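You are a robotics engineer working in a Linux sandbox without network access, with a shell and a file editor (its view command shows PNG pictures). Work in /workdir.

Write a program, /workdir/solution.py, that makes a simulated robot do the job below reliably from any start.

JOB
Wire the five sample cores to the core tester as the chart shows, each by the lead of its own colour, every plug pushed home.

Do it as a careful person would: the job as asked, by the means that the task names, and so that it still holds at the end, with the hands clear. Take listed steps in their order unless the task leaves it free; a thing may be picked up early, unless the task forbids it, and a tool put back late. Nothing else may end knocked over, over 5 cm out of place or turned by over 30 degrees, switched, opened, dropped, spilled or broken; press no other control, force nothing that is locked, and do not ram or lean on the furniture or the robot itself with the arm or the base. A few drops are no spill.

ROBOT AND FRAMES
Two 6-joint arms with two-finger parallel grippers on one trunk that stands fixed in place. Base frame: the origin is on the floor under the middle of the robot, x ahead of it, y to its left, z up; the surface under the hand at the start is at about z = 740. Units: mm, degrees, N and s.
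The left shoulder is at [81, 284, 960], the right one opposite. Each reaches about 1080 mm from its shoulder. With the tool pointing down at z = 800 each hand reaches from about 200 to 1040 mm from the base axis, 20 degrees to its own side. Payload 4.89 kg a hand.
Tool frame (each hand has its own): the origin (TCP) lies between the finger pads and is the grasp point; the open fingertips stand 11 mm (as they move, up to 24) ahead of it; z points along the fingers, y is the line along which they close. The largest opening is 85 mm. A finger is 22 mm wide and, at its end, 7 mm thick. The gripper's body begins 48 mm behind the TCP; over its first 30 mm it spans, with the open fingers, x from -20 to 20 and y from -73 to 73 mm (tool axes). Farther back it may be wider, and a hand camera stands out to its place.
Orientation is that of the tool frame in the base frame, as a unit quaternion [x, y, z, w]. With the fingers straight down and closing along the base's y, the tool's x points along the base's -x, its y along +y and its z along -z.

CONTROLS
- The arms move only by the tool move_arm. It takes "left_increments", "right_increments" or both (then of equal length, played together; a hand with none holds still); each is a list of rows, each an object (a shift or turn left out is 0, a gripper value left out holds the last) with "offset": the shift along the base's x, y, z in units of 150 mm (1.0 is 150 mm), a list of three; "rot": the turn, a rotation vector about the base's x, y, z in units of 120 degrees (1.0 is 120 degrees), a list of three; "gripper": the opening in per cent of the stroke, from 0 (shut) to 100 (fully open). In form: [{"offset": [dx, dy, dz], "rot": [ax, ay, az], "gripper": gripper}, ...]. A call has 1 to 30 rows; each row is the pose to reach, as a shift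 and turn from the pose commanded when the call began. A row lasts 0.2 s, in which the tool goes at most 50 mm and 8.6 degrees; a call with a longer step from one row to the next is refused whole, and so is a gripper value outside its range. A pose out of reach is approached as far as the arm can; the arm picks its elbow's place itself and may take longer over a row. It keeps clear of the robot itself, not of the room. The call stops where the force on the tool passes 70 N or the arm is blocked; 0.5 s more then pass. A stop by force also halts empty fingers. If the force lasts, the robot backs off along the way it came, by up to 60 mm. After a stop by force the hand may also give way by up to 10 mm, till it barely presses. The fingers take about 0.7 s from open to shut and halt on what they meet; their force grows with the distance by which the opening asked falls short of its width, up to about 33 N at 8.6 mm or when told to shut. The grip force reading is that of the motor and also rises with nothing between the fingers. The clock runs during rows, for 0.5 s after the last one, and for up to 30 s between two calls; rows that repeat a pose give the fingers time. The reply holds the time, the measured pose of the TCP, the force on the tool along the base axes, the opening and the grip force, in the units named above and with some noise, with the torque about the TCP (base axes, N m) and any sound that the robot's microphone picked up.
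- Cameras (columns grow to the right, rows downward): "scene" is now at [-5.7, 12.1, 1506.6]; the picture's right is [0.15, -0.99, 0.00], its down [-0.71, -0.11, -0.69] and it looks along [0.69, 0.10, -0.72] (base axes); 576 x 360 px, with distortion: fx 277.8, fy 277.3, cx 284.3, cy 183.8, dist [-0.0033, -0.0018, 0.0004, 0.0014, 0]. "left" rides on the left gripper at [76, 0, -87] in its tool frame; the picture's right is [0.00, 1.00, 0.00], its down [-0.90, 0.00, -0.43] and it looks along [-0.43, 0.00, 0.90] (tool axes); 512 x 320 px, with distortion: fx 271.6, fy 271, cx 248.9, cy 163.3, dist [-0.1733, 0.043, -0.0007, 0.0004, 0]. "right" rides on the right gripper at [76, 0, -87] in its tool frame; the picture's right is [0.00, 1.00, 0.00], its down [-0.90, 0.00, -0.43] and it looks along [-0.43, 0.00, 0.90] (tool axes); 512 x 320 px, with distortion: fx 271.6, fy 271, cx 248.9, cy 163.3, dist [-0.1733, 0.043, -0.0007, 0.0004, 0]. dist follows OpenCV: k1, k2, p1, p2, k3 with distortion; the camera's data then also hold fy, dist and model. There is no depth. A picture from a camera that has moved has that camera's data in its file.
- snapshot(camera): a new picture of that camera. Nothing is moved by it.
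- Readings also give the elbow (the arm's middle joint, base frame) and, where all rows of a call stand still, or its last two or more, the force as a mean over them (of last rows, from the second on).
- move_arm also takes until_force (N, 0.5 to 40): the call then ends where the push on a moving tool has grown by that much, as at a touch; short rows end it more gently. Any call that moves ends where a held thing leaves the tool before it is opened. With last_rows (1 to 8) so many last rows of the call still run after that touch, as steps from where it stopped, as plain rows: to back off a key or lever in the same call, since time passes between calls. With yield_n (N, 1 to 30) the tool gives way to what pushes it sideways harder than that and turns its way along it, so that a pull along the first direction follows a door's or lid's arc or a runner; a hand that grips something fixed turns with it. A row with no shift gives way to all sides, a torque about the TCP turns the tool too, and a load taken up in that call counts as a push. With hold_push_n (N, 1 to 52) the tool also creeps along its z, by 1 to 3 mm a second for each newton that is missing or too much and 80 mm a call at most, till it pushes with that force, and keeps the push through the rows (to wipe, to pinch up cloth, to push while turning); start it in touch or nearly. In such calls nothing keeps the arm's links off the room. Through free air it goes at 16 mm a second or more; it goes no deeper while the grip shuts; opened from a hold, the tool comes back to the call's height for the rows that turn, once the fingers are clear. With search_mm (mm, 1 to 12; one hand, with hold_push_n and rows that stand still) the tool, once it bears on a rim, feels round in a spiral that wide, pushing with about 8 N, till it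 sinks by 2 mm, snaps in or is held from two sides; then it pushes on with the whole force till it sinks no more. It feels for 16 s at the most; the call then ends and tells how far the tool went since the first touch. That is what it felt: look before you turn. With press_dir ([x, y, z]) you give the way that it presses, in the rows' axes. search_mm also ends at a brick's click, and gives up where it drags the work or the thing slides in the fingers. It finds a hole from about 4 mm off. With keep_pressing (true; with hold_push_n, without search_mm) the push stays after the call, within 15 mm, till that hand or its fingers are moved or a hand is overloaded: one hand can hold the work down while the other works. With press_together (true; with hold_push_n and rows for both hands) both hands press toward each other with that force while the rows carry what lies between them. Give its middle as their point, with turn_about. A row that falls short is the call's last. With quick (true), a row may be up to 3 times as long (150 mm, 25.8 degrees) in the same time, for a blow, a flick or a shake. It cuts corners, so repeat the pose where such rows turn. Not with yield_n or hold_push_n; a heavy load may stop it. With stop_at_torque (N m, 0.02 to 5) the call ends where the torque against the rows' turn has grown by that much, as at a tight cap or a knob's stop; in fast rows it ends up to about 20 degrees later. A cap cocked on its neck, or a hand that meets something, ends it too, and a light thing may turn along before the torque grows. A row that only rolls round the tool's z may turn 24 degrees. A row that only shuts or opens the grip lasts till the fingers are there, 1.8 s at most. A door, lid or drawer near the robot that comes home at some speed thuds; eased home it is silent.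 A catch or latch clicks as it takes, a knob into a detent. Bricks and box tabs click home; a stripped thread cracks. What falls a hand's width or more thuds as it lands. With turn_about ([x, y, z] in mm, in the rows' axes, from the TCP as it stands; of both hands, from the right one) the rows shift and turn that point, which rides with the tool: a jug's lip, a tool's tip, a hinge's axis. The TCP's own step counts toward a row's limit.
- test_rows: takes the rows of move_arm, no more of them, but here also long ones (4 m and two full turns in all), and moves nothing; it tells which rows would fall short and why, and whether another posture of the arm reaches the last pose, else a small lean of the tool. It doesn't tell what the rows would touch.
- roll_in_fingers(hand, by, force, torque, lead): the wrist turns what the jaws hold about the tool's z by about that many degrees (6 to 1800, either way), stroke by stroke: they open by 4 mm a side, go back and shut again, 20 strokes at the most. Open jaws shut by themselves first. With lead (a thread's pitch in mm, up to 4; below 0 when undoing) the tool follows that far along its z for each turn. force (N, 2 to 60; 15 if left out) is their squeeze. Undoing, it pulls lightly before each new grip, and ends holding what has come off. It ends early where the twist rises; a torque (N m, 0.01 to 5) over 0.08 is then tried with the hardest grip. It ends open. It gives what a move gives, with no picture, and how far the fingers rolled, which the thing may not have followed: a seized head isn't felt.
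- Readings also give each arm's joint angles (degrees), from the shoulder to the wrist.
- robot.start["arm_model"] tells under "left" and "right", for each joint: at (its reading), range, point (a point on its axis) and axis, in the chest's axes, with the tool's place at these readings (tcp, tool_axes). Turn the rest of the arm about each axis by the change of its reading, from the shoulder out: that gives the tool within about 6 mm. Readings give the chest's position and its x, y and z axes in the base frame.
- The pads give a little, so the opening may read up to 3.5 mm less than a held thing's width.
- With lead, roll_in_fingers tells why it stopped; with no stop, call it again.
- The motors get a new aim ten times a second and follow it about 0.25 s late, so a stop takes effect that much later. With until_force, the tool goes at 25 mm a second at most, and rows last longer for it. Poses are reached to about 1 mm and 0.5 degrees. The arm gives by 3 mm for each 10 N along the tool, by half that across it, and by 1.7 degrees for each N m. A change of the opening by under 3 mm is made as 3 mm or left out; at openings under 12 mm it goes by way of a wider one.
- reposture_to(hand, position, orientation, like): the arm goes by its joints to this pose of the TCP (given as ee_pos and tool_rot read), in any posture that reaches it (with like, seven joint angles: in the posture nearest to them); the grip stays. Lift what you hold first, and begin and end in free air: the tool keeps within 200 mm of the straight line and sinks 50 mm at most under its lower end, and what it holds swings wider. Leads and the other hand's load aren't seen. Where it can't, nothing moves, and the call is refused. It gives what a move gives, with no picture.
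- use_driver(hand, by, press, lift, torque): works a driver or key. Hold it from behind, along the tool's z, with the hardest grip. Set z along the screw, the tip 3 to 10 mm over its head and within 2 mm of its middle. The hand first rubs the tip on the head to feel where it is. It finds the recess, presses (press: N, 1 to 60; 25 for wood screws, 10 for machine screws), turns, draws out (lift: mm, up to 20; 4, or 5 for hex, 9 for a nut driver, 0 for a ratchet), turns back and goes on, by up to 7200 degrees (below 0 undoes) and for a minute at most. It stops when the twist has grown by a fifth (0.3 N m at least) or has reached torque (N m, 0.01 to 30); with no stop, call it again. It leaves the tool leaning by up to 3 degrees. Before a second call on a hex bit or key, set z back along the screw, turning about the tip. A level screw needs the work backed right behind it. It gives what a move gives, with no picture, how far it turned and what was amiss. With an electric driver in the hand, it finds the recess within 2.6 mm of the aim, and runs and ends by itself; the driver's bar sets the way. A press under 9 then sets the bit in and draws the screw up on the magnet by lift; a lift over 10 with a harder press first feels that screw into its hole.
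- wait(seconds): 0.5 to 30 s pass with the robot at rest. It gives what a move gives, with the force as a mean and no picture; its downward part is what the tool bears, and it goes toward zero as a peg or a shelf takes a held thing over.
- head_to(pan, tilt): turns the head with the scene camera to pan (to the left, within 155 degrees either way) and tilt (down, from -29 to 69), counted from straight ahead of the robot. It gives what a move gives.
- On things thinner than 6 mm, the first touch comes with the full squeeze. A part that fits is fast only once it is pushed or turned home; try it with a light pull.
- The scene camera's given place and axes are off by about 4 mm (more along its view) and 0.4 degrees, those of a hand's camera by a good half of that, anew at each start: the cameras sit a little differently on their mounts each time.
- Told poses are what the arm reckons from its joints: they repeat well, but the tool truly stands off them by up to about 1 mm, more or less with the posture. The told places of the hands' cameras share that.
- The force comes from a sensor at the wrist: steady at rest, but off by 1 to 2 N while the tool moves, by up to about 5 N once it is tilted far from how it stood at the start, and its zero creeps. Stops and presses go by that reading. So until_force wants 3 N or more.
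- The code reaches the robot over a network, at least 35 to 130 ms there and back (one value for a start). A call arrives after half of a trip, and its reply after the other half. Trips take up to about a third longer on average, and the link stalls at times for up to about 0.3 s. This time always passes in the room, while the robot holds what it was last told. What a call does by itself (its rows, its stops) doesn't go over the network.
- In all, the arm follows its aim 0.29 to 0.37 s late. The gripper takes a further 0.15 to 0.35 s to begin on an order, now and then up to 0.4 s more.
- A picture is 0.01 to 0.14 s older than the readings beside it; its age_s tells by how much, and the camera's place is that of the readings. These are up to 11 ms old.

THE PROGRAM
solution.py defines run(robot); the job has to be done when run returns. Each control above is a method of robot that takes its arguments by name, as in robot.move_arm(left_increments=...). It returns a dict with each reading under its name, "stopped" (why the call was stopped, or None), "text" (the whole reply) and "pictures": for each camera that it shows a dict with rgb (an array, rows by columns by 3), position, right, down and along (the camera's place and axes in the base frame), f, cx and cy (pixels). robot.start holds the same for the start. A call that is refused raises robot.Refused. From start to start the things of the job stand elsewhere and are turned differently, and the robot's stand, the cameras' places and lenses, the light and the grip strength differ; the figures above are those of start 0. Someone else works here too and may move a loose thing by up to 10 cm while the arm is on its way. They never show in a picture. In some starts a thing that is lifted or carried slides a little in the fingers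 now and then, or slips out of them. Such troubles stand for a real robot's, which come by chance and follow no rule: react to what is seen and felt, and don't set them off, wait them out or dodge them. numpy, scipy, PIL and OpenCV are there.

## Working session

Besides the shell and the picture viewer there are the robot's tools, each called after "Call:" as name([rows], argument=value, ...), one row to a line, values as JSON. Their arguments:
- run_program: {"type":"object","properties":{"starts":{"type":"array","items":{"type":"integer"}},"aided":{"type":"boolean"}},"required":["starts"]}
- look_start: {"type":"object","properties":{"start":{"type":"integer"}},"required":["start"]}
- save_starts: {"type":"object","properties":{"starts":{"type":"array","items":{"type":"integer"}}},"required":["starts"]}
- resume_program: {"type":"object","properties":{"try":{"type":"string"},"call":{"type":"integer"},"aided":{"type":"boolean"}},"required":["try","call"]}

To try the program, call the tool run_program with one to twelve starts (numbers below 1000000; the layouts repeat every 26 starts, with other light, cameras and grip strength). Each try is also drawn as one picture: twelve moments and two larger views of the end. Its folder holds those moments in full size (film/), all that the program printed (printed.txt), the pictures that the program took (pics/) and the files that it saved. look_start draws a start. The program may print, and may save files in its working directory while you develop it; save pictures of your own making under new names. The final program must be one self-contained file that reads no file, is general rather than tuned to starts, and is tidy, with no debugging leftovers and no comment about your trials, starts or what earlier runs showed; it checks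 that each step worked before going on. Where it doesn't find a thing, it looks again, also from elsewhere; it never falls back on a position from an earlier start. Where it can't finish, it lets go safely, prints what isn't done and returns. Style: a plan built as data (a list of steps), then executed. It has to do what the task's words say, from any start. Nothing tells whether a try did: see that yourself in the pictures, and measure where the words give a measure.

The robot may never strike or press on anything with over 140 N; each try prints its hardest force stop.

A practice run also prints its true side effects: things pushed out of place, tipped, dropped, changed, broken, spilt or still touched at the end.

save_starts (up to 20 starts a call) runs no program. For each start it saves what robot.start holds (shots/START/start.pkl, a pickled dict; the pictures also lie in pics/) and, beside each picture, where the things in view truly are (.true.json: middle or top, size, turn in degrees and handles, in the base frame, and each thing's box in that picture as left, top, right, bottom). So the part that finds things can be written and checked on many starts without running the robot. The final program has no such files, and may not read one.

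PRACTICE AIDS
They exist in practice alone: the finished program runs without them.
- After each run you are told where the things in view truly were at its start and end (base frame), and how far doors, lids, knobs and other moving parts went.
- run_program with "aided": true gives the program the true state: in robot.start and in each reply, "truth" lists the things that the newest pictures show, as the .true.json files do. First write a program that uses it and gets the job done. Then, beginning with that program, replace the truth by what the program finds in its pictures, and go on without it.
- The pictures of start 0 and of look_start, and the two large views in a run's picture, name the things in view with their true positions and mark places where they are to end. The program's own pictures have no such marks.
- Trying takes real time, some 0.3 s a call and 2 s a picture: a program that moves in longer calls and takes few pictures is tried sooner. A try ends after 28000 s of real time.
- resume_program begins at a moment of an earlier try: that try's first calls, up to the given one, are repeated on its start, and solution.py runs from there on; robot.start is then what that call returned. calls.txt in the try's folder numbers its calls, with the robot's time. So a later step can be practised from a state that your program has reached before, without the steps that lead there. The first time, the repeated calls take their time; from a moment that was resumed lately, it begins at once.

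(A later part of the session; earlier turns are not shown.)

```bash
cd /workdir; cat dev/parts/3_motion.py dev/parts/4_plan.py
```

```text
# ---------------------------------------------------------------- the robot

class Setback(Exception):
    """A step did not work out."""


@dataclass(frozen=True)
class Pose:
    """A pose of the TCP. Pitch tips the fingers forward along the yaw; roll turns about that heading."""
    position: np.ndarray
    yaw: float = 0.0
    pitch: float = 0.0
    roll: float = 0.0

    @property
    def axes(self):
        turn = Rotation.from_euler("ZXY", [self.yaw, self.roll, -self.pitch], degrees=True)
        return turn.as_matrix() * [-1, 1, -1]

    @property
    def angles(self):
        return np.array([self.yaw, self.pitch, self.roll])

    def local(self, points):
        return (points - self.position) @ self.axes

    def placed(self, points):
        return self.position + points @ self.axes.T

    def moved(self, shift):
        return replace(self, position=self.position + shift)

    def at_height(self, z):
        return self.moved((z - self.position[2]) * UP)

    def toward(self, other, share):
        return Pose(self.position + share * (other.position - self.position),
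                    *(self.angles + share * (other.angles - self.angles)))


def pose_at(x, y, z, yaw=0.0, pitch=0.0):
    return Pose(np.array([x, y, z], float), yaw, pitch)


def wrist_yaw(hand, yaw):
    """A heading as an angle within the turn that this hand uses."""
    return wrap(yaw - 45 * SIDE[hand]) + 45 * SIDE[hand]


def overreach(hand, pose):
    """By how much the upper arm and forearm would have to stretch beyond their ease to hold a pose."""
    tool = pose.axes[:, 2]
    wrist = pose.position - 242 * tool - [60, 420 * SIDE[hand], 960]
    bearing = yaw_of(wrist) + SIDE[hand] * np.degrees(np.arcsin(min(133 / np.hypot(*wrist[:2]), 1)))
    joint = wrist - 100 * unit(np.cross(tool, heading(bearing + 90)))
    return np.hypot(joint @ heading(bearing), joint[2]) - 810


def within_reach(hand, pose):
    """The pose, drawn toward the shoulder if need be, with its yaw in the wrist's range."""
    toward = unit((np.array([60, 290 * SIDE[hand], 0]) - pose.position) * [1, 1, 0])
    return replace(pose.moved(max(overreach(hand, pose), 0) * 1.1 * toward), yaw=wrist_yaw(hand, pose.yaw))


class Rig:
    """The two hands and their cameras."""

    def __init__(self, robot):
        self.robot, self.readings = robot, robot.start
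        self.camera_error = {hand: np.zeros(6) for hand in HANDS}
        self.white = {hand: np.ones(3, np.float32) for hand in HANDS}
        self.height_error = {hand: 0.0 for hand in HANDS}
        self.mount = {hand: self.pose(hand).local(robot.start["pictures"][hand]["position"]) for hand in HANDS}

    def pose(self, hand):
        axes = Rotation.from_quat(self.readings[hand + "_tool_rot"]).as_matrix() * [-1, 1, -1]
        yaw, roll, pitch = Rotation.from_matrix(axes).as_euler("ZXY", degrees=True)
        position = self.readings[hand + "_ee_pos"] - self.height_error[hand] * UP
        return Pose(position, wrist_yaw(hand, yaw), -pitch, roll)

    def width(self, hand):
        return self.readings[hand + "_width"]

    def force(self, hand):
        return np.array(self.readings[hand + "_ft_force"], float)

    def move(self, paths, opening=None, stride=40.0, rest=0, **options):
        """Take hands through their lists of poses together; returns why the robot stopped, or None."""
        ways = {hand: [self.pose(hand), *(within_reach(hand, pose) for pose in path)] for hand, path in paths.items()}
        rows = {hand: [] for hand in ways}
        for legs in zip(*(zip(way, way[1:]) for way in ways.values())):
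            count = max(max(np.linalg.norm(b.position - a.position) / stride, np.abs(b.angles - a.angles).sum() / 8)
                        for a, b in legs)
            shares = np.linspace(0, 1, int(count) + 2)[1:]
            for hand, (a, b) in zip(ways, legs):
                rows[hand] += [a.toward(b, share) for share in shares]
        rows = {hand: poses + poses[-1:] * rest for hand, poses in rows.items()}
        origins = {hand: way[0] for hand, way in ways.items()}
        for first in range(0, max(map(len, rows.values()), default=0), 30):
            parts = {hand: poses[first:first + 30] for hand, poses in rows.items()}
            increments = {hand + "_increments": [self.row(origins[hand], pose, opening) for pose in part]
                          for hand, part in parts.items()}
            try:
                self.readings = self.robot.move_arm(**increments, **options)
            except self.robot.Refused as refusal:
                raise Setback(f"a move was refused: {refusal}") from None
            if self.readings["stopped"]:
                return self.readings["stopped"]
            origins = {hand: part[-1] for hand, part in parts.items()}
        return None

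    @staticmethod
    def row(origin, pose, opening):
        turn = Rotation.from_matrix(pose.axes @ origin.axes.T).as_rotvec(degrees=True)
        row = {"offset": ((pose.position - origin.position) / 150).tolist(), "rot": (turn / 120).tolist()}
        return row if opening is None else {**row, "gripper": opening / 0.85}

    def travel(self, paths, **options):
        """A move through free air, which has to arrive."""
        stopped = self.move(paths, **options)
        if stopped:
            raise Setback(stopped)
        for hand, path in paths.items():
            if np.linalg.norm(self.pose(hand).position - within_reach(hand, path[-1]).position) > 12:
                raise Setback(f"the {hand} hand fell short")

    def set_opening(self, hands, opening):
        self.move({hand: [self.pose(hand)] for hand in hands}, opening=opening, rest=4)

    def rest(self, seconds):
        self.readings = self.robot.wait(seconds=seconds)

    def heard_snap(self):
        return any(line.startswith("heard") and "snap" in line for line in self.readings["text"].splitlines())

    def look(self, hand):
        view = View.of(self.robot.snapshot(camera=hand)["pictures"][hand])
        view = replace(view, rgb=view.rgb / self.white[hand], position=self.pose(hand).placed(self.mount[hand]))
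        return view.shifted(self.camera_error[hand])

    def look_in_tool_frame(self, hand):
        view, pose = self.look(hand), self.pose(hand)
        return replace(view, position=pose.local(view.position), axes=pose.axes.T @ view.axes)


# ---------------------------------------------------------------- where a plug can be taken

HOVER, OVER_CABLE, HIGHEST_PINCH = 60.0, 3.7, 8.5
PAD_HALF_WIDTH, PAD_THICKNESS, PAD_REAR = 11.0, 7.5, -19.0
UPRIGHT_ROLL, FIRM_ROLL, MAX_ROLL, FLAT_PITCH = 4, 8, 24, 2.0


def gripper_outline():
    """Points on the corners of the gripper and its camera, in the tool frame."""
    half = GRIP_OPENING / 2
    sections = [(11, half + 7.5, 23.6), (11, half + 7.5, 10), (12, half + 13, 8), (14, half + 15, -14),
                (14, half + 30, -16), (14, half + 33, -24), (20, 56, -48), (20, 66, -70), (20, 66, -80),
                (38, 40, -104), (38, 40, -160)]
    edge = np.vstack([np.linspace(a, b, 4) for a, b in zip(sections, sections[1:])])
    return np.vstack([edge * signs for signs in grid([-1, 1], [-1, 1], [1])]
                     + [grid([65, 100], [-15, 15], [-86, -118]), grid([-58], [-20, 20], [-85, -123])])


GRIPPER = gripper_outline()


@dataclass(frozen=True)
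class Grip:
    """A plug in a hand: its middle in the tool frame, and the pitch of the tool at which it lies level."""
    colour: str
    middle: np.ndarray
    pitch: float

    def pose(self, middle, yaw, roll=0.0, dip=0.0):
        turned = Pose(np.zeros(3), yaw, self.pitch - dip, roll)
        return turned.moved(middle - turned.placed(self.middle))


def grasp_pose(plug, roll, pitch):
    """The pose in which the shut fingers hold a lying plug as low as the bench lets them."""
    lean = np.radians(abs(roll))
    cover = (PLUG_RADIUS - 0.7 - (PLUG_RADIUS + PAD_THICKNESS) * np.sin(lean)) / np.cos(lean)
    corner = np.array([PAD_HALF_WIDTH, 0, fingertip(2 * PLUG_RADIUS)])
    middle = corner + pose_at(0, 0, 0, pitch=pitch).local(np.array([-PAD_REAR, 0, cover]))
    return Grip(plug.colour, middle, pitch).pose(plug.middle, yaw_of(plug.axis), roll)


def drawn_back(pose, length):
    return pose.moved(-length * pose.axes[:, 2])


def outline_of(points, radius):
    """Rows of x, y and radius."""
    return np.c_[points[:, :2], np.full(len(points), radius)]


def finger_room(plug, outline):
    """The gap between the fingers at a lying plug and an outline."""
    along, across = ((outline[:, :2] - plug.middle[:2]) @ np.array([plug.axis, plug.leftward])[:, :2].T).T
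    gaps = np.maximum(np.abs(along - PAD_REAR - PAD_HALF_WIDTH) - PAD_HALF_WIDTH,
                      np.abs(across) - GRIP_OPENING / 2 - PAD_THICKNESS)
    return (gaps - outline[:, 2]).min(initial=100)


def crowding(room):
    return 0.8 * ramp(-room, -12, -1) + 0.3 * ramp(-room, -35, -12)


class Loop:
    """How a lead will lie once it is wired: half an ellipse from socket to socket."""

    def __init__(self, sockets):
        ends = [sockets[hand] + [BOOT_END - HOME, 0, 0] for hand in HANDS]
        self.centre, half_span = np.mean(ends, axis=0)[:2], abs(ends[0][1] - ends[1][1]) / 2
        depth = np.sqrt(max(2 * ((LEAD_LENGTH + 2 * BOOT_END) / np.pi) ** 2 - half_span ** 2, 900))
        self.radii, self.apex = np.array([depth, half_span]), self.centre[0] - depth
        arc = self.centre + heading(np.linspace(90, 270, 90))[:, :2] * self.radii
        plugs = np.vstack([np.linspace(end, sockets[hand], 6) for hand, end in zip(HANDS, ends)])
        self.outline = np.vstack([outline_of(arc, CABLE_RADIUS), outline_of(plugs, PLUG_RADIUS)])

    def encloses(self, plug):
        return np.linalg.norm(np.minimum(plug.middle[:2] - self.centre, [0, np.inf]) / self.radii) < 1

    def hinders(self, plug, margin=10):
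        return self.encloses(plug) or finger_room(plug, self.outline) < margin


class Bench:
    """The two boxes, what is wired so far, and the places where a grasp has failed."""

    def __init__(self, boxes, cores, channels):
        self.boxes, self.front = boxes, front_of(boxes)
        self.sockets = {colour: {"left": boxes["left"].socket(core), "right": boxes["right"].socket(channel)}
                        for colour, core, channel in zip(COLOURS, cores, channels)}
        self.loops = {colour: Loop(sockets) for colour, sockets in self.sockets.items()}
        self.seated = {colour: set() for colour in COLOURS}
        self.pitches = {colour: self.pitch_for(colour) for colour in COLOURS}
        self.failed = []

    def home(self, colour, hand):
        """A plug as it is to end."""
        inward = self.boxes[hand].inward
        return Plug(colour, self.sockets[colour][hand] - HOME * inward, inward)

    def pitch_for(self, colour):
        """The least pitch of the fingers on a lead's plugs with which both arms reach its sockets."""
        for pitch in range(6, 22, 2):
            if all(overreach(hand, grasp_pose(self.home(colour, hand), 0, pitch)) < 0 for hand in HANDS):
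                break
        return pitch

    def grasp(self, plug, roll=0, raised=0.0):
        pitch = self.pitches[plug.colour] if abs(roll) <= FIRM_ROLL and not raised else FLAT_PITCH
        return grasp_pose(plug, roll, pitch).moved(raised * UP)

    @property
    def wired(self):
        return [colour for colour in COLOURS if len(self.seated[colour]) == 2]

    def clearance(self, pose):
        """The gap between the gripper and the boxes with their plugs."""
        points, gaps = pose.placed(GRIPPER), []
        for hand, box in self.boxes.items():
            blocks = [(box.middle, [-3, -BOX_HALF_WIDTH, -np.inf], [BOX_DEPTH, BOX_HALF_WIDTH, BOX_HEIGHT - SOCKET_HEIGHT])]
            blocks += [(self.sockets[colour][hand], [-45, -14, -np.inf], [0, 14, PLUG_RADIUS])
                       for colour in COLOURS if hand in self.seated[colour]]
            for origin, low, high in blocks:
                local = (points - origin) @ np.array([box.inward, box.leftward, UP]).T
                gaps.append(np.maximum(low - local, local - high).max(1).min())
        return min(gaps)

    def roll_for(self, plug):
        """The least lean about a plug's axis with which the gripper passes the boxes, or None."""
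        for roll in sorted(span(MAX_ROLL, 2), key=abs):
            pose = self.grasp(plug, roll)
            if min(self.clearance(pose), self.clearance(drawn_back(pose, HOVER))) > 1:
                return roll
        return None

    def firm_spot(self, plug, roll, partner, clutter):
        """A place near a plug, not farther from its partner, where it can be gripped firmly; or None."""
        places = [replace(plug, middle=plug.at(along) + left * plug.leftward)
                  for along, left in grid(np.arange(-16, 20, 4), span(64, 4))]
        slack = max(distance(plug, partner), LEAD_LENGTH - 12) + 2
        places = [place for place in places if distance(place, partner) < slack]
        places.sort(key=lambda place: distance(place, plug) + 100 * ramp(-finger_room(place, clutter), -8, -1))
        roll = np.clip(roll, -FIRM_ROLL, FIRM_ROLL)
        return next((place for place in places if self.clearance(self.grasp(place, roll)) > 1), None)

    def failures_at(self, plug, within=15):
        return sum(distance(plug, other) < within for other in self.failed if other.colour == plug.colour)

    def hand_for(self, plug):
        return "left" if plug.middle[1] - self.front[1] + 300 * plug.axis[1] > 0 else "right"


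# ---------------------------------------------------------------- which lead comes next

Move = namedtuple("Move", "cost handle place trailing afresh")
NOTHING = np.empty((0, 3))


class Planner:
    """Chooses the order of the leads, and how to move those whose plugs cannot be taken where they lie."""

    def __init__(self, bench, survey):
        self.bench, self.survey = bench, survey
        self.loose = [colour for colour in COLOURS if colour not in bench.wired]
        self.bodies, self.outlines = {}, {}
        for colour in self.loose:
            spines = [plug.at(np.linspace(BOOT_END + 6, BODY_FRONT, 8)) for plug in survey.plugs[colour]]
            self.bodies[colour] = outline_of(np.vstack([NOTHING, *spines]), PLUG_RADIUS)
            self.outlines[colour] = np.vstack([self.bodies[colour],
                                               outline_of(survey.cables.get(colour, NOTHING), CABLE_RADIUS)])
        costs = {pair: self.cost_before(*pair) for pair in permutations(self.loose, 2)}
        self.order = min(permutations(self.loose), key=lambda order: sum(map(costs.get, combinations(order, 2))))

    def clutter(self, colour):
        """The outline of all leads but one."""
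        return np.vstack([NOTHING, *(self.outlines[other] for other in self.loose if other != colour),
                          *(self.bench.loops[other].outline for other in self.bench.wired)])

    def blocks(self, other, plug):
        """Whether a loose lead keeps the fingers from a plug. Upright fingers can stay above a mere cable."""
        upright = self.bench.roll_for(plug) in range(-UPRIGHT_ROLL, UPRIGHT_ROLL + 1)
        return finger_room(plug, (self.bodies if upright else self.outlines)[other]) < 1

    def cost_before(self, first, later):
        """What speaks against wiring one lead before another."""
        plugs, loops = self.survey.plugs, self.bench.loops
        reach = max([plug.middle[0] for plug in plugs[later]], default=0)
        return (6 * self.survey.lies_on(later, first)
                + sum(2 * self.blocks(later, plug) + 0.5 * (finger_room(plug, self.outlines[later]) < 1)
                      + 2 * self.bench.failures_at(plug) for plug in plugs[first])
                + 2.5 * any(loops[first].hinders(plug) for plug in plugs[later])
                + 1.0 * ramp(reach - loops[first].apex, 0, 150) + 2 * ramp(reach - self.bench.front[0], -110, -60)
                + 1.5 * ramp(loops[first].apex - loops[later].apex, 0, 120))

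    def surroundings(self, colour):
        """The loops that will be there when it is a lead's turn, and the leads that will still be loose."""
        turn = self.order.index(colour)
        return [self.bench.loops[other] for other in (*self.bench.wired, *self.order[:turn])], self.order[turn + 1:]

    def is_possible(self, plugs):
        """Whether the hands can get at both plugs of a lead at once."""
        bench = self.bench
        return len(plugs) == 2 and abs(plugs[0].middle[1] - plugs[1].middle[1]) > 330 and all(
            bench.failures_at(plug) < 3 and bench.roll_for(plug) is not None
            and bench.firm_spot(plug, bench.roll_for(plug), partner, NOTHING) for plug, partner in permutations(plugs))

    def is_ready(self, plugs):
        """Whether nothing will be in the way of a lead's plugs when it is its turn."""
        return self.is_possible(plugs) and not any(map(self.is_hindered, plugs))

    def is_hindered(self, plug):
        loops, loose = self.surroundings(plug.colour)
        return (self.bench.failures_at(plug) or any(loop.hinders(plug) for loop in loops)
                or any(self.blocks(other, plug) for other in loose))

    def handle_cost(self, plug):
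        """How hard it is to take a plug now, if only to move its lead."""
        bench, roll = self.bench, self.bench.roll_for(plug)
        if roll is None or bench.failures_at(plug) >= 3:
            return np.inf
        return (1.5 * ramp(abs(roll), FIRM_ROLL, MAX_ROLL) + 1.0 * (finger_room(plug, self.clutter(plug.colour)) < 1)
                + 7 * any(self.blocks(other, plug) for other in self.loose if other != plug.colour)
                + 4 * any(bench.loops[other].hinders(plug, 5) for other in bench.wired) + 4 * bench.failures_at(plug))

    def place_cost(self, plug):
        """How bad a place is for a plug to lie in until its turn."""
        loops, loose = self.surroundings(plug.colour)
        ahead, aside, _ = plug.middle - self.bench.front
        gap = self.bench.clearance(self.bench.grasp(plug))
        return (ramp(-gap, -8, 5) + 6 * ramp(-gap, 18, 36)
                + sum((1 if other in loose else 0.5) * weight * crowding(finger_room(plug, outlines[other]))
                      for outlines, weight in ((self.bodies, 5), (self.outlines, 1.5 + 4 * ramp(-gap, -4, 2)))
                      for other in self.loose if other != plug.colour)
                + sum(6 * max(loop.encloses(plug), ramp(-finger_room(plug, loop.outline), -25, -10)) for loop in loops)
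                + 6 * self.bench.failures_at(plug, 40) + 8 * ramp(-ahead, 265, 300) + 8 * ramp(abs(aside), 470, 560))

    def drags(self, handle, follower):
        """The ways to drag a lead by one plug; the other one follows along the cable's track."""
        cable = self.survey.cables[handle.colour] + (PLUG_RADIUS - CABLE_RADIUS) * UP
        cable = cable if follower is self.survey.plugs[handle.colour][0] else cable[::-1]
        track = np.vstack([follower.at(np.arange(0, BOOT_END, -2)), cable])
        taut = np.clip(distance(handle, follower), LEAD_LENGTH - 15, LEAD_LENGTH)
        for middle in (self.bench.front + grid(np.arange(-280, -30, 12), span(520, 13), [0])) * [1, 1, 0] + LYING * UP:
            lengths = np.linalg.norm(track - middle, axis=1)
            pulled, travel = int(np.argmax(lengths <= taut)), np.linalg.norm(middle - handle.middle)
            if travel < 15 or not LEAD_LENGTH - 25 < lengths[pulled] <= taut or pulled > min(100, len(track) - 14):
                continue
            place = Plug(handle.colour, middle, unit(middle - track[pulled]))
            trailing = Plug(handle.colour, track[pulled], unit(track[pulled] - track[pulled + 13]))
            yield Move(self.place_cost(place) + self.place_cost(trailing) + travel / 100
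                       + 5 * ramp(-abs(place.axis[1]), -0.9, -0.7), handle, place, trailing, False)

    def lanes(self, handle, hand):
        """The ways to lift a lead off the bench by one plug and lay it out afresh, toward the other hand's side."""
        axis = heading(-90 * SIDE[hand])
        for ahead, beyond in grid(np.arange(-260, -150, 12), np.arange(20, 310, 15)):
            place = Plug(handle.colour, [self.bench.front[0] + ahead, 0, LYING] + beyond * axis, axis)
            trailing = Plug(handle.colour, place.at(10 - LEAD_LENGTH), -axis)
            if overreach(hand, self.bench.grasp(place)) < -10:
                yield Move(self.place_cost(place) + self.place_cost(trailing) + 6 + 2 * ramp(-ahead, 200, 260),
                           handle, place, trailing, True)

    def best_lane(self, handle, hand):
        return cheapest(self.lanes(handle, hand)).place

    def best_move(self, colour):
        """The best way to get a lead's plugs to better places, or None."""
        plugs, moves = self.survey.plugs[colour], []
        for handle in plugs:
            ways = list(self.lanes(handle, self.bench.hand_for(handle)))
            ways += [way for other in plugs if other is not handle for way in self.drags(handle, other)]
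            ways.sort(key=lambda way: way.cost)
            move = next((way for way in ways[:60] if self.is_ready([way.place, way.trailing])), None)
            move = move or ways[0]._replace(cost=ways[0].cost + 5)
            moves.append(move._replace(cost=move.cost + self.handle_cost(handle)))
        return cheapest(moves)


def cheapest(moves):
    return min((move for move in moves if np.isfinite(move.cost)), key=lambda move: move.cost, default=None)
```

```bash
cd /workdir; cat dev/parts/5_job.py
```

```text
# ---------------------------------------------------------------- the steps

class Job:
    """What is known about the bench, and the steps that can be taken. The left hand serves the sample."""

    def __init__(self, robot):
        self.rig = Rig(robot)
        self.boxes = self.cores = self.bench = self.survey = None
        self.held, self.taken = {}, {}
        self.moves = Counter()
        self.survey_is_fresh = False
        self.doubts, self.unsure, self.extra_pushes = None, set(), Counter()

    # ---- looking

    def spot_boxes(self):
        found = {}
        for x, y in ((740, 40), (740, 200), (740, -120), (640, 40), (820, 40)):
            self.rig.travel({hand: [pose_at(x, y + 150 * SIDE[hand], 890, pitch=25)] for hand in HANDS}, opening=OPEN)
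            for hand in set(HANDS) - set(found):
                box, score = spot_box(self.rig.look(hand), POLARITY[hand])
                if score > 3.3:
                    found[hand] = box
            if len(found) == 2:
                return found
        raise Setback("the sample and the tester were not both found")

    def measure_boxes(self):
        """Find the sockets, and with them how the hands' cameras sit."""
        rig = self.rig
        pads, views = {hand: [] for hand in HANDS}, {hand: [] for hand in HANDS}
        rig.travel({hand: [pose_at(660, 40 + 250 * SIDE[hand], 900, pitch=-28)] for hand in HANDS}, opening=OPEN)
        for opening in (OPEN, 26):
            rig.set_opening(HANDS, opening)
            for hand in HANDS:
                pads[hand].append((rig.look_in_tool_frame(hand), rig.width(hand)))
        rough = self.spot_boxes()
        for back, left, z, pitch in ((135, 0, 890, 25), (45, 35, 860, 20), (45, -35, 860, 20), (60, 0, 835, 35)):
            rig.travel({hand: [Pose(box.middle - back * box.inward + left * box.leftward, box.yaw, pitch).at_height(z)]
                        for hand, box in rough.items()})
            for hand in HANDS:
                views[hand].append(rig.look(hand))
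        rig.travel({hand: [rig.pose(hand).at_height(CRUISE)] for hand in HANDS})
        fits = {hand: calibrate(pads[hand], views[hand], rough[hand], POLARITY[hand]) for hand in HANDS}
        if min(agreement for _, _, agreement in fits.values()) < 0.7:
            raise Setback("the sockets could not be measured")
        self.boxes = {}
        for hand, (error, box, _) in fits.items():
            rig.camera_error[hand], rig.height_error[hand] = error, box.middle[2] - TABLE - SOCKET_HEIGHT
            self.boxes[hand] = Box(box.middle - rig.height_error[hand] * UP, box.yaw)
            view = views[hand][0].shifted(error)
            ground = np.median(view.rgb[bench_mask(view, [box])], axis=0)
            rig.white[hand] = ground / ground.mean()
        self.cores = core_sockets(views["left"][0].shifted(fits["left"][0]), fits["left"][1])

    def read_chart(self):
        """Look at the chart over the boxes until the readings agree."""
        rig, front, votes = self.rig, front_of(self.boxes), Counter()
        for ahead, left, z, pitch in ((35, 0, 1090, 37), (20, -110, 1110, 34), (20, 110, 1110, 34), (0, 0, 1130, 28)):
            poses = {hand: pose_at(front[0] + ahead, front[1] + left + 115 * SIDE[hand], z, pitch=pitch) for hand in HANDS}
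            rig.travel({hand: [rig.pose(hand).at_height(z), pose] for hand, pose in poses.items()}, opening=OPEN)
            votes.update(filter(None, (chart_channels(rig.look(hand), front) for hand in HANDS)))
            for channels, count in votes.most_common(1):
                if count >= 2 + 2 * (votes.total() - count):
                    self.bench = Bench(self.boxes, self.cores, channels)
                    print("The chart shows", ", ".join(f"{c} to {n + 1}" for c, n in zip(COLOURS, channels)) + ".")
                    return
        raise Setback("the chart could not be read")

    def sight(self, hand):
        return Sight(self.rig.look(hand), self.bench.boxes.values())

    def survey_bench(self):
        """Find the loose leads. Where a plug is missing, look again from elsewhere, and into its sockets."""
        rig, bench, sights = self.rig, self.bench, []
        for spots in (((-22, 230), (-177, 230)), ((-177, 430), (-22, 430), (-22, 110), (-177, 110))):
            for ahead, aside in spots:
                poses = {hand: Pose(bench.front + [ahead, aside * SIDE[hand], 0], pitch=-8) for hand in HANDS}
                rig.travel({hand: [rig.pose(hand).at_height(950), pose.at_height(950)] for hand, pose in poses.items()},
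                           opening=GRIP_OPENING)
                sights += [self.sight(hand) for hand in HANDS]
            self.survey = Survey(sights, bench.front, {colour: 2 - len(bench.seated[colour]) for colour in COLOURS})
            missing = [colour for colour in COLOURS if len(self.survey.plugs[colour]) + len(bench.seated[colour]) < 2]
            if not missing:
                break
        else:
            for (colour, hand), out in self.look_at_sockets().items():
                if colour in missing and out is not None:
                    bench.seated[colour].add(hand)
        self.survey_is_fresh = True

    def look_at_sockets(self):
        """For each colour and hand, how far the plug stands out of its socket, or None where none is seen."""
        rig, bench = self.rig, self.bench
        rig.travel({hand: [Pose(box.middle - 20 * box.inward, box.yaw).at_height(CRUISE + 15)]
                    for hand, box in bench.boxes.items()}, opening=OPEN)
        views = {hand: rig.look(hand) for hand in HANDS}
        return {(colour, hand): standing_out(views[hand], bench.home(colour, hand))
                for colour in COLOURS for hand in HANDS}

    def inspect(self):
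        """Note the plugs that were not heard to snap in or do not look home, with how far they stand out."""
        self.doubts = {(colour, hand): out or 0.0 for (colour, hand), out in self.look_at_sockets().items()
                       if hand in self.bench.seated[colour] and self.extra_pushes[colour, hand] < 2
                       and (out is None or out > 2.2 or (colour, hand) in self.unsure)}
        self.unsure.clear()

    # ---- taking plugs

    def aside(self, hand):
        """Where an idle hand is out of the other one's way."""
        return Pose(self.bench.front + [-250, 540 * SIDE[hand], 0]).at_height(CRUISE + 80)

    def hover(self, poses):
        """Bring hands down to poses over the bench."""
        poses = {hand: poses.get(hand) or self.aside(hand) for hand in HANDS}
        self.survey_is_fresh = False
        self.rig.travel({hand: [pose.at_height(max(CRUISE + 20, pose.position[2])), pose]
                         for hand, pose in poses.items()}, opening=GRIP_OPENING)

    def viewpoint(self, plug):
        """A pose just over a plug, and a little ahead so that the fingers do not hide it."""
        pose = drawn_back(self.bench.grasp(plug, self.bench.roll_for(plug)), HOVER)
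        return next((ahead for ahead in (pose.moved(step * plug.axis) for step in (22, 14))
                     if self.bench.clearance(ahead) > 0), pose)

    def locate(self, hand, plug):
        for seen in self.sight(hand).plugs(plug.colour):
            if distance(seen, plug) < 20 and seen.axis @ plug.axis > 0.9 and self.bench.roll_for(seen) is not None:
                return seen
        raise self.failure(plug, "is not where it was seen")

    def failure(self, plug, reason):
        """Note the place where a plug could not be taken well."""
        self.bench.failed.append(plug)
        return Setback(f"the {plug.colour} plug {reason}")

    def close_on(self, hand, plug, roll=0, raised=0.0, tolerance=2.0):
        """Reach down over a plug and shut the fingers; returns how far above the bench's limit they stayed."""
        rig, pose = self.rig, self.bench.grasp(plug, roll, raised)
        spread = (GRIP_OPENING / 2 - PLUG_RADIUS) * np.sin(np.radians(abs(roll)))
        rig.move({hand: [pose.moved(spread * UP)]}, until_force=4)
        short = max(rig.pose(hand).position[2] - pose.position[2] - spread, 0)
        if raised + short > tolerance:
            raise self.failure(plug, "has something in the way beside it")
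        settle = short if short > 1.2 else -0.04 * abs(roll)
        rig.move({hand: [pose.moved(settle * UP)]}, opening=0, rest=3)
        if not self.has_plug(hand):
            raise self.failure(plug, f"is not held alone: the fingers shut to {rig.width(hand):.0f} mm")
        return raised + short

    def has_plug(self, hand):
        return 11 < self.rig.width(hand) < 14.3

    def note_grip(self, hand, plug):
        pose = self.rig.pose(hand)
        self.held[hand], self.taken[hand] = Grip(plug.colour, pose.local(plug.middle), pose.pitch), plug

    def pick_up(self, plugs):
        """Grip one plug of a lead as well as can be, or both of them firmly."""
        bench, plugs = self.bench, dict(plugs)
        self.hover({hand: self.viewpoint(plug) for hand, plug in plugs.items()})
        for hand in sorted(plugs, key=lambda hand: -abs(bench.roll_for(plugs[hand]))):
            plug = self.locate(hand, plugs[hand])
            roll, clutter = bench.roll_for(plug), Planner(bench, self.survey).clutter(plug.colour)
            upright = abs(roll) <= UPRIGHT_ROLL
            raised = OVER_CABLE if upright and finger_room(plug, clutter) < 1 else 0.0
            self.rig.travel({hand: [drawn_back(bench.grasp(plug, roll, raised), HOVER - 5)]})
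            raised = self.close_on(hand, plug, roll, raised, HIGHEST_PINCH if upright else 2.0)
            if len(plugs) == 2 and (raised > 2 or abs(roll) > FIRM_ROLL):
                place = bench.firm_spot(plug, roll, plugs[OTHER[hand]], clutter if upright else NOTHING)
                if place is None:
                    raise self.failure(plug, "has no room beside it")
                self.regrip(hand, plug, place, roll, 12 if upright else 1)
                plug = place
            plugs[hand] = plug
        for hand, plug in plugs.items():
            self.note_grip(hand, plug)

    def regrip(self, hand, plug, place, roll, lift):
        """Shift a plug that is held only by its upper half to a place with room, and grip it anew."""
        rig, start = self.rig, self.rig.pose(hand)
        end = start.moved(place.middle - plug.middle)
        rig.travel({hand: [start.moved(lift * UP), end.moved(lift * UP), end.moved(UP)]}, stride=8)
        if not self.has_plug(hand):
            raise self.failure(plug, "slipped while it was shifted")
        rig.set_opening([hand], GRIP_OPENING)
        roll = np.clip(roll, -FIRM_ROLL, FIRM_ROLL)
        rig.travel({hand: [self.bench.grasp(place, roll).moved(2 * UP)]})
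        self.close_on(hand, place, roll)

    def take_seated(self, colour, hand, out):
        """Grip a plug that stands so far out of its socket."""
        home = self.bench.home(colour, hand)
        plug = replace(home, middle=home.at(-out))
        self.hover({hand: drawn_back(self.bench.grasp(plug), HOVER)})
        try:
            self.close_on(hand, plug, tolerance=3.0)
        finally:
            if self.rig.width(hand) < 14.3:
                self.bench.seated[colour].discard(hand)
        self.note_grip(hand, plug)

    # ---- moving plugs

    def middle_of(self, hand):
        return self.rig.pose(hand).placed(self.held[hand].middle)

    def check_held(self):
        for hand, grip in self.held.items():
            if not self.has_plug(hand):
                raise Setback(f"the {grip.colour} plug slipped out of the {hand} hand")

    def convey(self, paths, **options):
        """Move hands with their plugs, which have to stay in the fingers."""
        self.rig.travel(paths, **options)
        self.check_held()

    def tug(self, paths, force=7):
        """Move the plugs as far as their lead follows easily; returns whether they got there."""
        stopped = self.rig.move(paths, until_force=force)
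        self.check_held()
        return not stopped

    def lift(self, height):
        """Raise the plugs, giving the cable a little slack."""
        poses = {hand: self.rig.pose(hand) for hand in self.held}
        self.convey({hand: [drawn_back(pose, height).moved(-4 * heading(pose.yaw))] for hand, pose in poses.items()},
                    stride=15)

    def back_off(self):
        """Draw the plugs back along their axes, out of their sockets if they are in."""
        poses = {hand: self.rig.pose(hand) for hand in self.held}
        self.rig.move({hand: [pose.moved(-30 * heading(pose.yaw))] for hand, pose in poses.items()}, stride=3)

    def above(self, hand, place, height=25):
        return self.held[hand].pose(place.middle + height * UP, yaw_of(place.axis), self.bench.roll_for(place) or 0)

    def drag_to(self, hand, place):
        """Take one plug to a place over the bench; its lead follows."""
        self.moves[place.colour] += 1
        self.tug({hand: [self.above(hand, place)]}, 8)

    def lay_afresh(self, hand, place):
        """Lift a lead by one plug until it hangs free, and lay it out toward a place."""
        self.moves[place.colour] += 1
        foot, yaw = place.at(10 - LEAD_LENGTH), yaw_of(place.axis)
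        arc = [self.held[hand].pose(foot + 475 * (np.cos(a) * place.axis + np.sin(a) * UP), yaw, dip=-25 * np.sin(a))
               for a in np.radians(np.arange(80, 5, -12))]
        start, top = self.rig.pose(hand), arc[0].moved(70 * UP)
        halfway = replace(start, position=(start.position + top.position) / 2, roll=0.0)
        if not self.tug({hand: [halfway, top]}, 10):
            raise Setback(f"the {place.colour} lead is held back")
        self.rig.rest(4)
        self.convey({hand: arc}, stride=15)
        self.tug({hand: [self.above(hand, place)]}, 8)

    def put_down(self):
        for hand in self.held:
            pose = self.rig.pose(hand)
            self.rig.move({hand: [pose.moved((LYING + 0.5 - self.middle_of(hand)[2]) * UP)]}, until_force=4)
        self.let_go()

    def let_go(self):
        """Open the fingers and take the hands up and away."""
        rig = self.rig
        low = [hand for hand in HANDS if hand in self.held or rig.pose(hand).position[2] < CRUISE - 20]
        self.held = {}
        self.withdraw(low)

    def withdraw(self, hands):
        self.rig.set_opening(hands, GRIP_OPENING)
        backs = {hand: drawn_back(self.rig.pose(hand), HOVER) for hand in hands}
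        self.rig.move({hand: [pose, pose.at_height(max(CRUISE, pose.position[2]))] for hand, pose in backs.items()},
                      stride=25)

    def draw_clear(self):
        """Stretch a lead along the boxes, draw it out from under the wired ones and raise it over them.

        It is bent into its loop only well inside the bench, in case another lead rides on it.
        """
        bench, loop = self.bench, self.bench.loops[self.held["left"].colour]
        middles = np.array([self.middle_of(hand) for hand in HANDS])
        apex = min([bench.loops[colour].apex for colour in bench.wired], default=np.inf)
        x, y = min(middles[:, 0].mean(), bench.front[0] - 90), middles[:, 1].mean()
        low = [(x, y, LYING + 55)]
        if middles[:, 0].max() > apex - 20:
            x = max(min(x, apex - 60), bench.front[0] - 285)
            low.append((x, y, LYING + 55))
        high = [(x, y, LYING + 130), (bench.front[0] - 120, loop.centre[1], LYING + 170)]
        if self.tug({hand: self.stretched(hand, low) for hand in HANDS}):
            self.tug({hand: [*self.stretched(hand, high), self.before_socket(hand, 120, 130)] for hand in HANDS})

    def stretched(self, hand, centres):
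        """The poses in which a hand holds its end of a lead that is stretched from left to right."""
        end = [0, SIDE[hand] * (LEAD_LENGTH / 2 - 9), 0]
        return [self.held[hand].pose(np.add(centre, end), 90 * SIDE[hand]) for centre in centres]

    def before_socket(self, hand, back, up=0.0, left=0.0, dip=0.0):
        """The pose in which the middle of the plug in a hand is so far from its socket."""
        grip, box = self.held[hand], self.bench.boxes[hand]
        middle = self.bench.sockets[grip.colour][hand] - back * box.inward + up * UP + left * box.leftward
        return grip.pose(middle, box.yaw, dip=dip)

    def measure_grips(self):
        """See how the plugs sit in the fingers, against two stretches of bench."""
        views = {hand: [] for hand in self.held}
        for back, up in ((135, 50), (105, 40)):
            self.convey({hand: [self.before_socket(hand, back, up, dip=grip.pitch + 12)]
                         for hand, grip in self.held.items()}, until_force=12)
            for hand in self.held:
                views[hand].append(self.rig.look_in_tool_frame(hand))
        for hand, grip in self.held.items():
            middle, pitch = fit_held_plug(views[hand], grip.middle, grip.pitch)
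            usable = max(pitch, 2.0)
            self.held[hand] = Grip(grip.colour, middle + PIN_TIP * (level_axis(pitch) - level_axis(usable)), usable)
            if usable - pitch > 9 or self.bench.clearance(self.before_socket(hand, HOME)) < -3:
                raise Setback(f"the {grip.colour} plug sits badly in the {hand} hand")

    def line_up(self):
        self.convey({hand: [self.before_socket(hand, PIN_TIP + 11, 30), self.before_socket(hand, PIN_TIP + 11)]
                     for hand in self.held}, stride=12)

    # ---- plugging in

    def feel_for_socket(self, hand):
        """Enter the pin into its socket; where it meets the panel instead, try a little beside that."""
        rig, inward = self.rig, self.bench.boxes[hand].inward
        for attempt, (up, left) in enumerate(PROBES):
            if attempt:
                start = self.before_socket(hand, PIN_TIP + 6, up, left)
                back = rig.pose(hand).moved((start.position - rig.pose(hand).position) @ inward * inward)
                self.convey({hand: [back, start]})
            stopped = rig.move({hand: [self.before_socket(hand, PIN_TIP - 8.5, up, left)]}, stride=1.4, until_force=12)
            self.check_held()
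            if not stopped or self.depth(hand) > (3.3 if attempt else 5.5):
                return
            if not attempt:
                self.learn_from_touch(hand)
        raise Setback(f"the {hand} hand did not find the socket")

    def learn_from_touch(self, hand):
        """The pin is on the panel: that tells the plug's place along the line of sight, which the camera does not."""
        grip = self.held[hand]
        sight = unit(grip.middle - self.rig.mount[hand])
        self.held[hand] = replace(grip, middle=grip.middle - sight * self.depth(hand) / (sight @ level_axis(grip.pitch)))

    def depth(self, hand):
        """How far the pin is in its socket."""
        way = self.middle_of(hand) - self.bench.sockets[self.held[hand].colour][hand]
        return way @ self.bench.boxes[hand].inward + PIN_TIP

    def push_home(self, hand):
        """Push until the plug snaps in, then ease off."""
        rig, inward = self.rig, self.bench.boxes[hand].inward.tolist()
        for force in (26, 36):
            rig.move({hand: [rig.pose(hand)]}, hold_push_n=force, press_dir=inward, rest=8)
            snapped = rig.heard_snap()
            if snapped:
                break
        rig.move({hand: [rig.pose(hand)]}, hold_push_n=3, press_dir=inward, rest=5)
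        self.check_held()
        if not snapped and self.depth(hand) < PIN_TIP - HOME - 7:
            raise Setback(f"the plug in the {hand} hand did not go in")
        if not snapped and not self.extra_pushes[self.held[hand].colour, hand]:
            self.unsure.add((self.held[hand].colour, hand))

    def count_extra_push(self, colour, hand):
        self.doubts = None
        self.extra_pushes[colour, hand] += 1

    def leave_seated(self):
        for hand, grip in self.held.items():
            self.bench.seated[grip.colour].add(hand)
        self.bench.failed.clear()
        self.doubts = None
        self.let_go()
        if self.unsure:
            raise Setback("a plug was not heard to snap in")

    # ---- ending and starting over

    def holding(self):
        """The hands that still have something between their fingers."""
        return [hand for hand in self.held if self.rig.width(hand) > 2.5]

    def take_empty_hands_away(self):
        empty = [hand for hand in self.held if hand not in self.holding()]
        self.held = {hand: self.held[hand] for hand in self.holding()}
        self.withdraw(empty)
        self.rig.move({hand: [self.aside(hand)] for hand in empty})

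    def carry_back(self):
        """Take the plugs back to the bench, and note that it did not go well from there."""
        places = {hand: self.resting_place(hand) for hand in self.held}
        self.bench.failed += places.values()
        poses = {hand: self.rig.pose(hand) for hand in self.held}
        self.rig.move({hand: [poses[hand].at_height(max(poses[hand].position[2], 850)), self.above(hand, place, 85),
                              self.above(hand, place)] for hand, place in places.items()}, until_force=15)

    def resting_place(self, hand):
        """Where a plug was picked up; for one that came out of a socket, the bench beside the boxes."""
        plug = self.taken[hand]
        beside = self.bench.front * [1, 1, 0] + [-190, 250 * SIDE[hand], LYING]
        return plug if plug.middle[2] < LYING + 5 else Plug(plug.colour, beside, heading(90 * SIDE[hand]))

    def park(self):
        y = self.bench.front[1] if self.bench else 0
        self.rig.move({hand: [self.rig.pose(hand).at_height(1000), pose_at(690, y + 170 * SIDE[hand], 1020, pitch=12)]
                       for hand in HANDS}, opening=OPEN)


# ---------------------------------------------------------------- the plan

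PROBES = [(0, 0), (0, 0), (2.8, 0), (-2.8, 0), (0, 2.5), (0, -2.5), (5.6, 0), (-5.6, 0)]
MAX_PLANS, PATIENCE, MAX_MOVES = 70, 4, 8
Step = namedtuple("Step", "action arguments", defaults=[()])


def wiring_steps(job, colour):
    plugs = sorted(job.survey.plugs[colour], key=lambda plug: -plug.middle[1])
    return [Step(job.pick_up, (dict(zip(HANDS, plugs)),)),
            Step(job.lift, (40,)),
            Step(job.draw_clear),
            Step(job.measure_grips),
            Step(job.line_up),
            *[Step(action, (hand,)) for action in (job.feel_for_socket, job.push_home) for hand in HANDS],
            Step(job.leave_seated)]


def moving_steps(job, move):
    hand = job.bench.hand_for(move.handle)
    return [Step(job.pick_up, ({hand: move.handle},)),
            Step(job.lift, (25,)),
            Step(job.lay_afresh if move.afresh else job.drag_to, (hand, move.place)),
            Step(job.put_down)]


def unplugging_steps(job, planner, colour, hand):
    return [Step(job.take_seated, (colour, hand, 0.0)),
            Step(job.back_off),
            Step(job.lift, (60,)),
            Step(job.lay_afresh, (hand, planner.best_lane(job.bench.home(colour, hand), hand))),
            Step(job.put_down)]


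def pressing_steps(job, colour, hand, out):
    return [Step(job.count_extra_push, (colour, hand)),
            Step(job.take_seated, (colour, hand, out)),
            Step(job.push_home, (hand,)),
            Step(job.leave_seated)]


def make_plan(job):
    """The steps that can be planned from what is known now; none when there is nothing more to do."""
    bench = job.bench
    if bench is None:
        return [Step(job.read_chart)] if job.boxes else [Step(job.measure_boxes), Step(job.read_chart)]
    finished = len(bench.wired) == len(COLOURS)
    if job.unsure or finished and job.doubts is None:
        return [Step(job.inspect)]
    if job.doubts or finished:
        return [step for end, out in job.doubts.items() for step in pressing_steps(job, *end, out)]
    if not job.survey_is_fresh:
        return [Step(job.survey_bench)]
    planner, plugs = Planner(bench, job.survey), job.survey.plugs
    for colour in planner.order:
        if bench.seated[colour] and job.moves[colour] < MAX_MOVES:
            return unplugging_steps(job, planner, colour, *bench.seated[colour])
    for colour in planner.order:
        limit = PATIENCE if planner.is_possible(plugs[colour]) else MAX_MOVES
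        move = not planner.is_ready(plugs[colour]) and job.moves[colour] < limit and planner.best_move(colour)
        if move:
            return moving_steps(job, move)
    return next((wiring_steps(job, colour) for colour in planner.order if planner.is_possible(plugs[colour])), [])


def recovery_steps(job):
    """The steps that empty the hands. A lead that has lost one hand may hang off the bench, so it is hoisted."""
    holding = job.holding()
    if not holding:
        return [Step(job.let_go)]
    carry = Step(job.carry_back)
    if len(holding) < len(job.held):
        hand = holding[0]
        carry = Step(job.lay_afresh, (hand, Planner(job.bench, job.survey).best_lane(job.taken[hand], hand)))
    return [Step(job.take_empty_hands_away), Step(job.back_off), carry, Step(job.put_down)]


def execute(plan):
    """Take the steps of a plan; returns whether all of them worked."""
    for step in plan:
        try:
            step.action(*step.arguments)
        except Setback as setback:
            print(f"{step.action.__name__}: {setback}")
            return False
    return True


def run(robot):
    job = Job(robot)
    for _ in range(MAX_PLANS):
        plan = make_plan(job)
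        if not plan:
            break
        if not execute(plan) and not any(execute(recovery_steps(job)) for _ in range(2)):
            execute([Step(job.let_go)])
    execute([Step(job.park)])
    missing = [colour for colour in COLOURS if job.bench is None or colour not in job.bench.wired]
    print(f"Not wired: {', '.join(missing)}." if missing else "All five cores are wired.")
```

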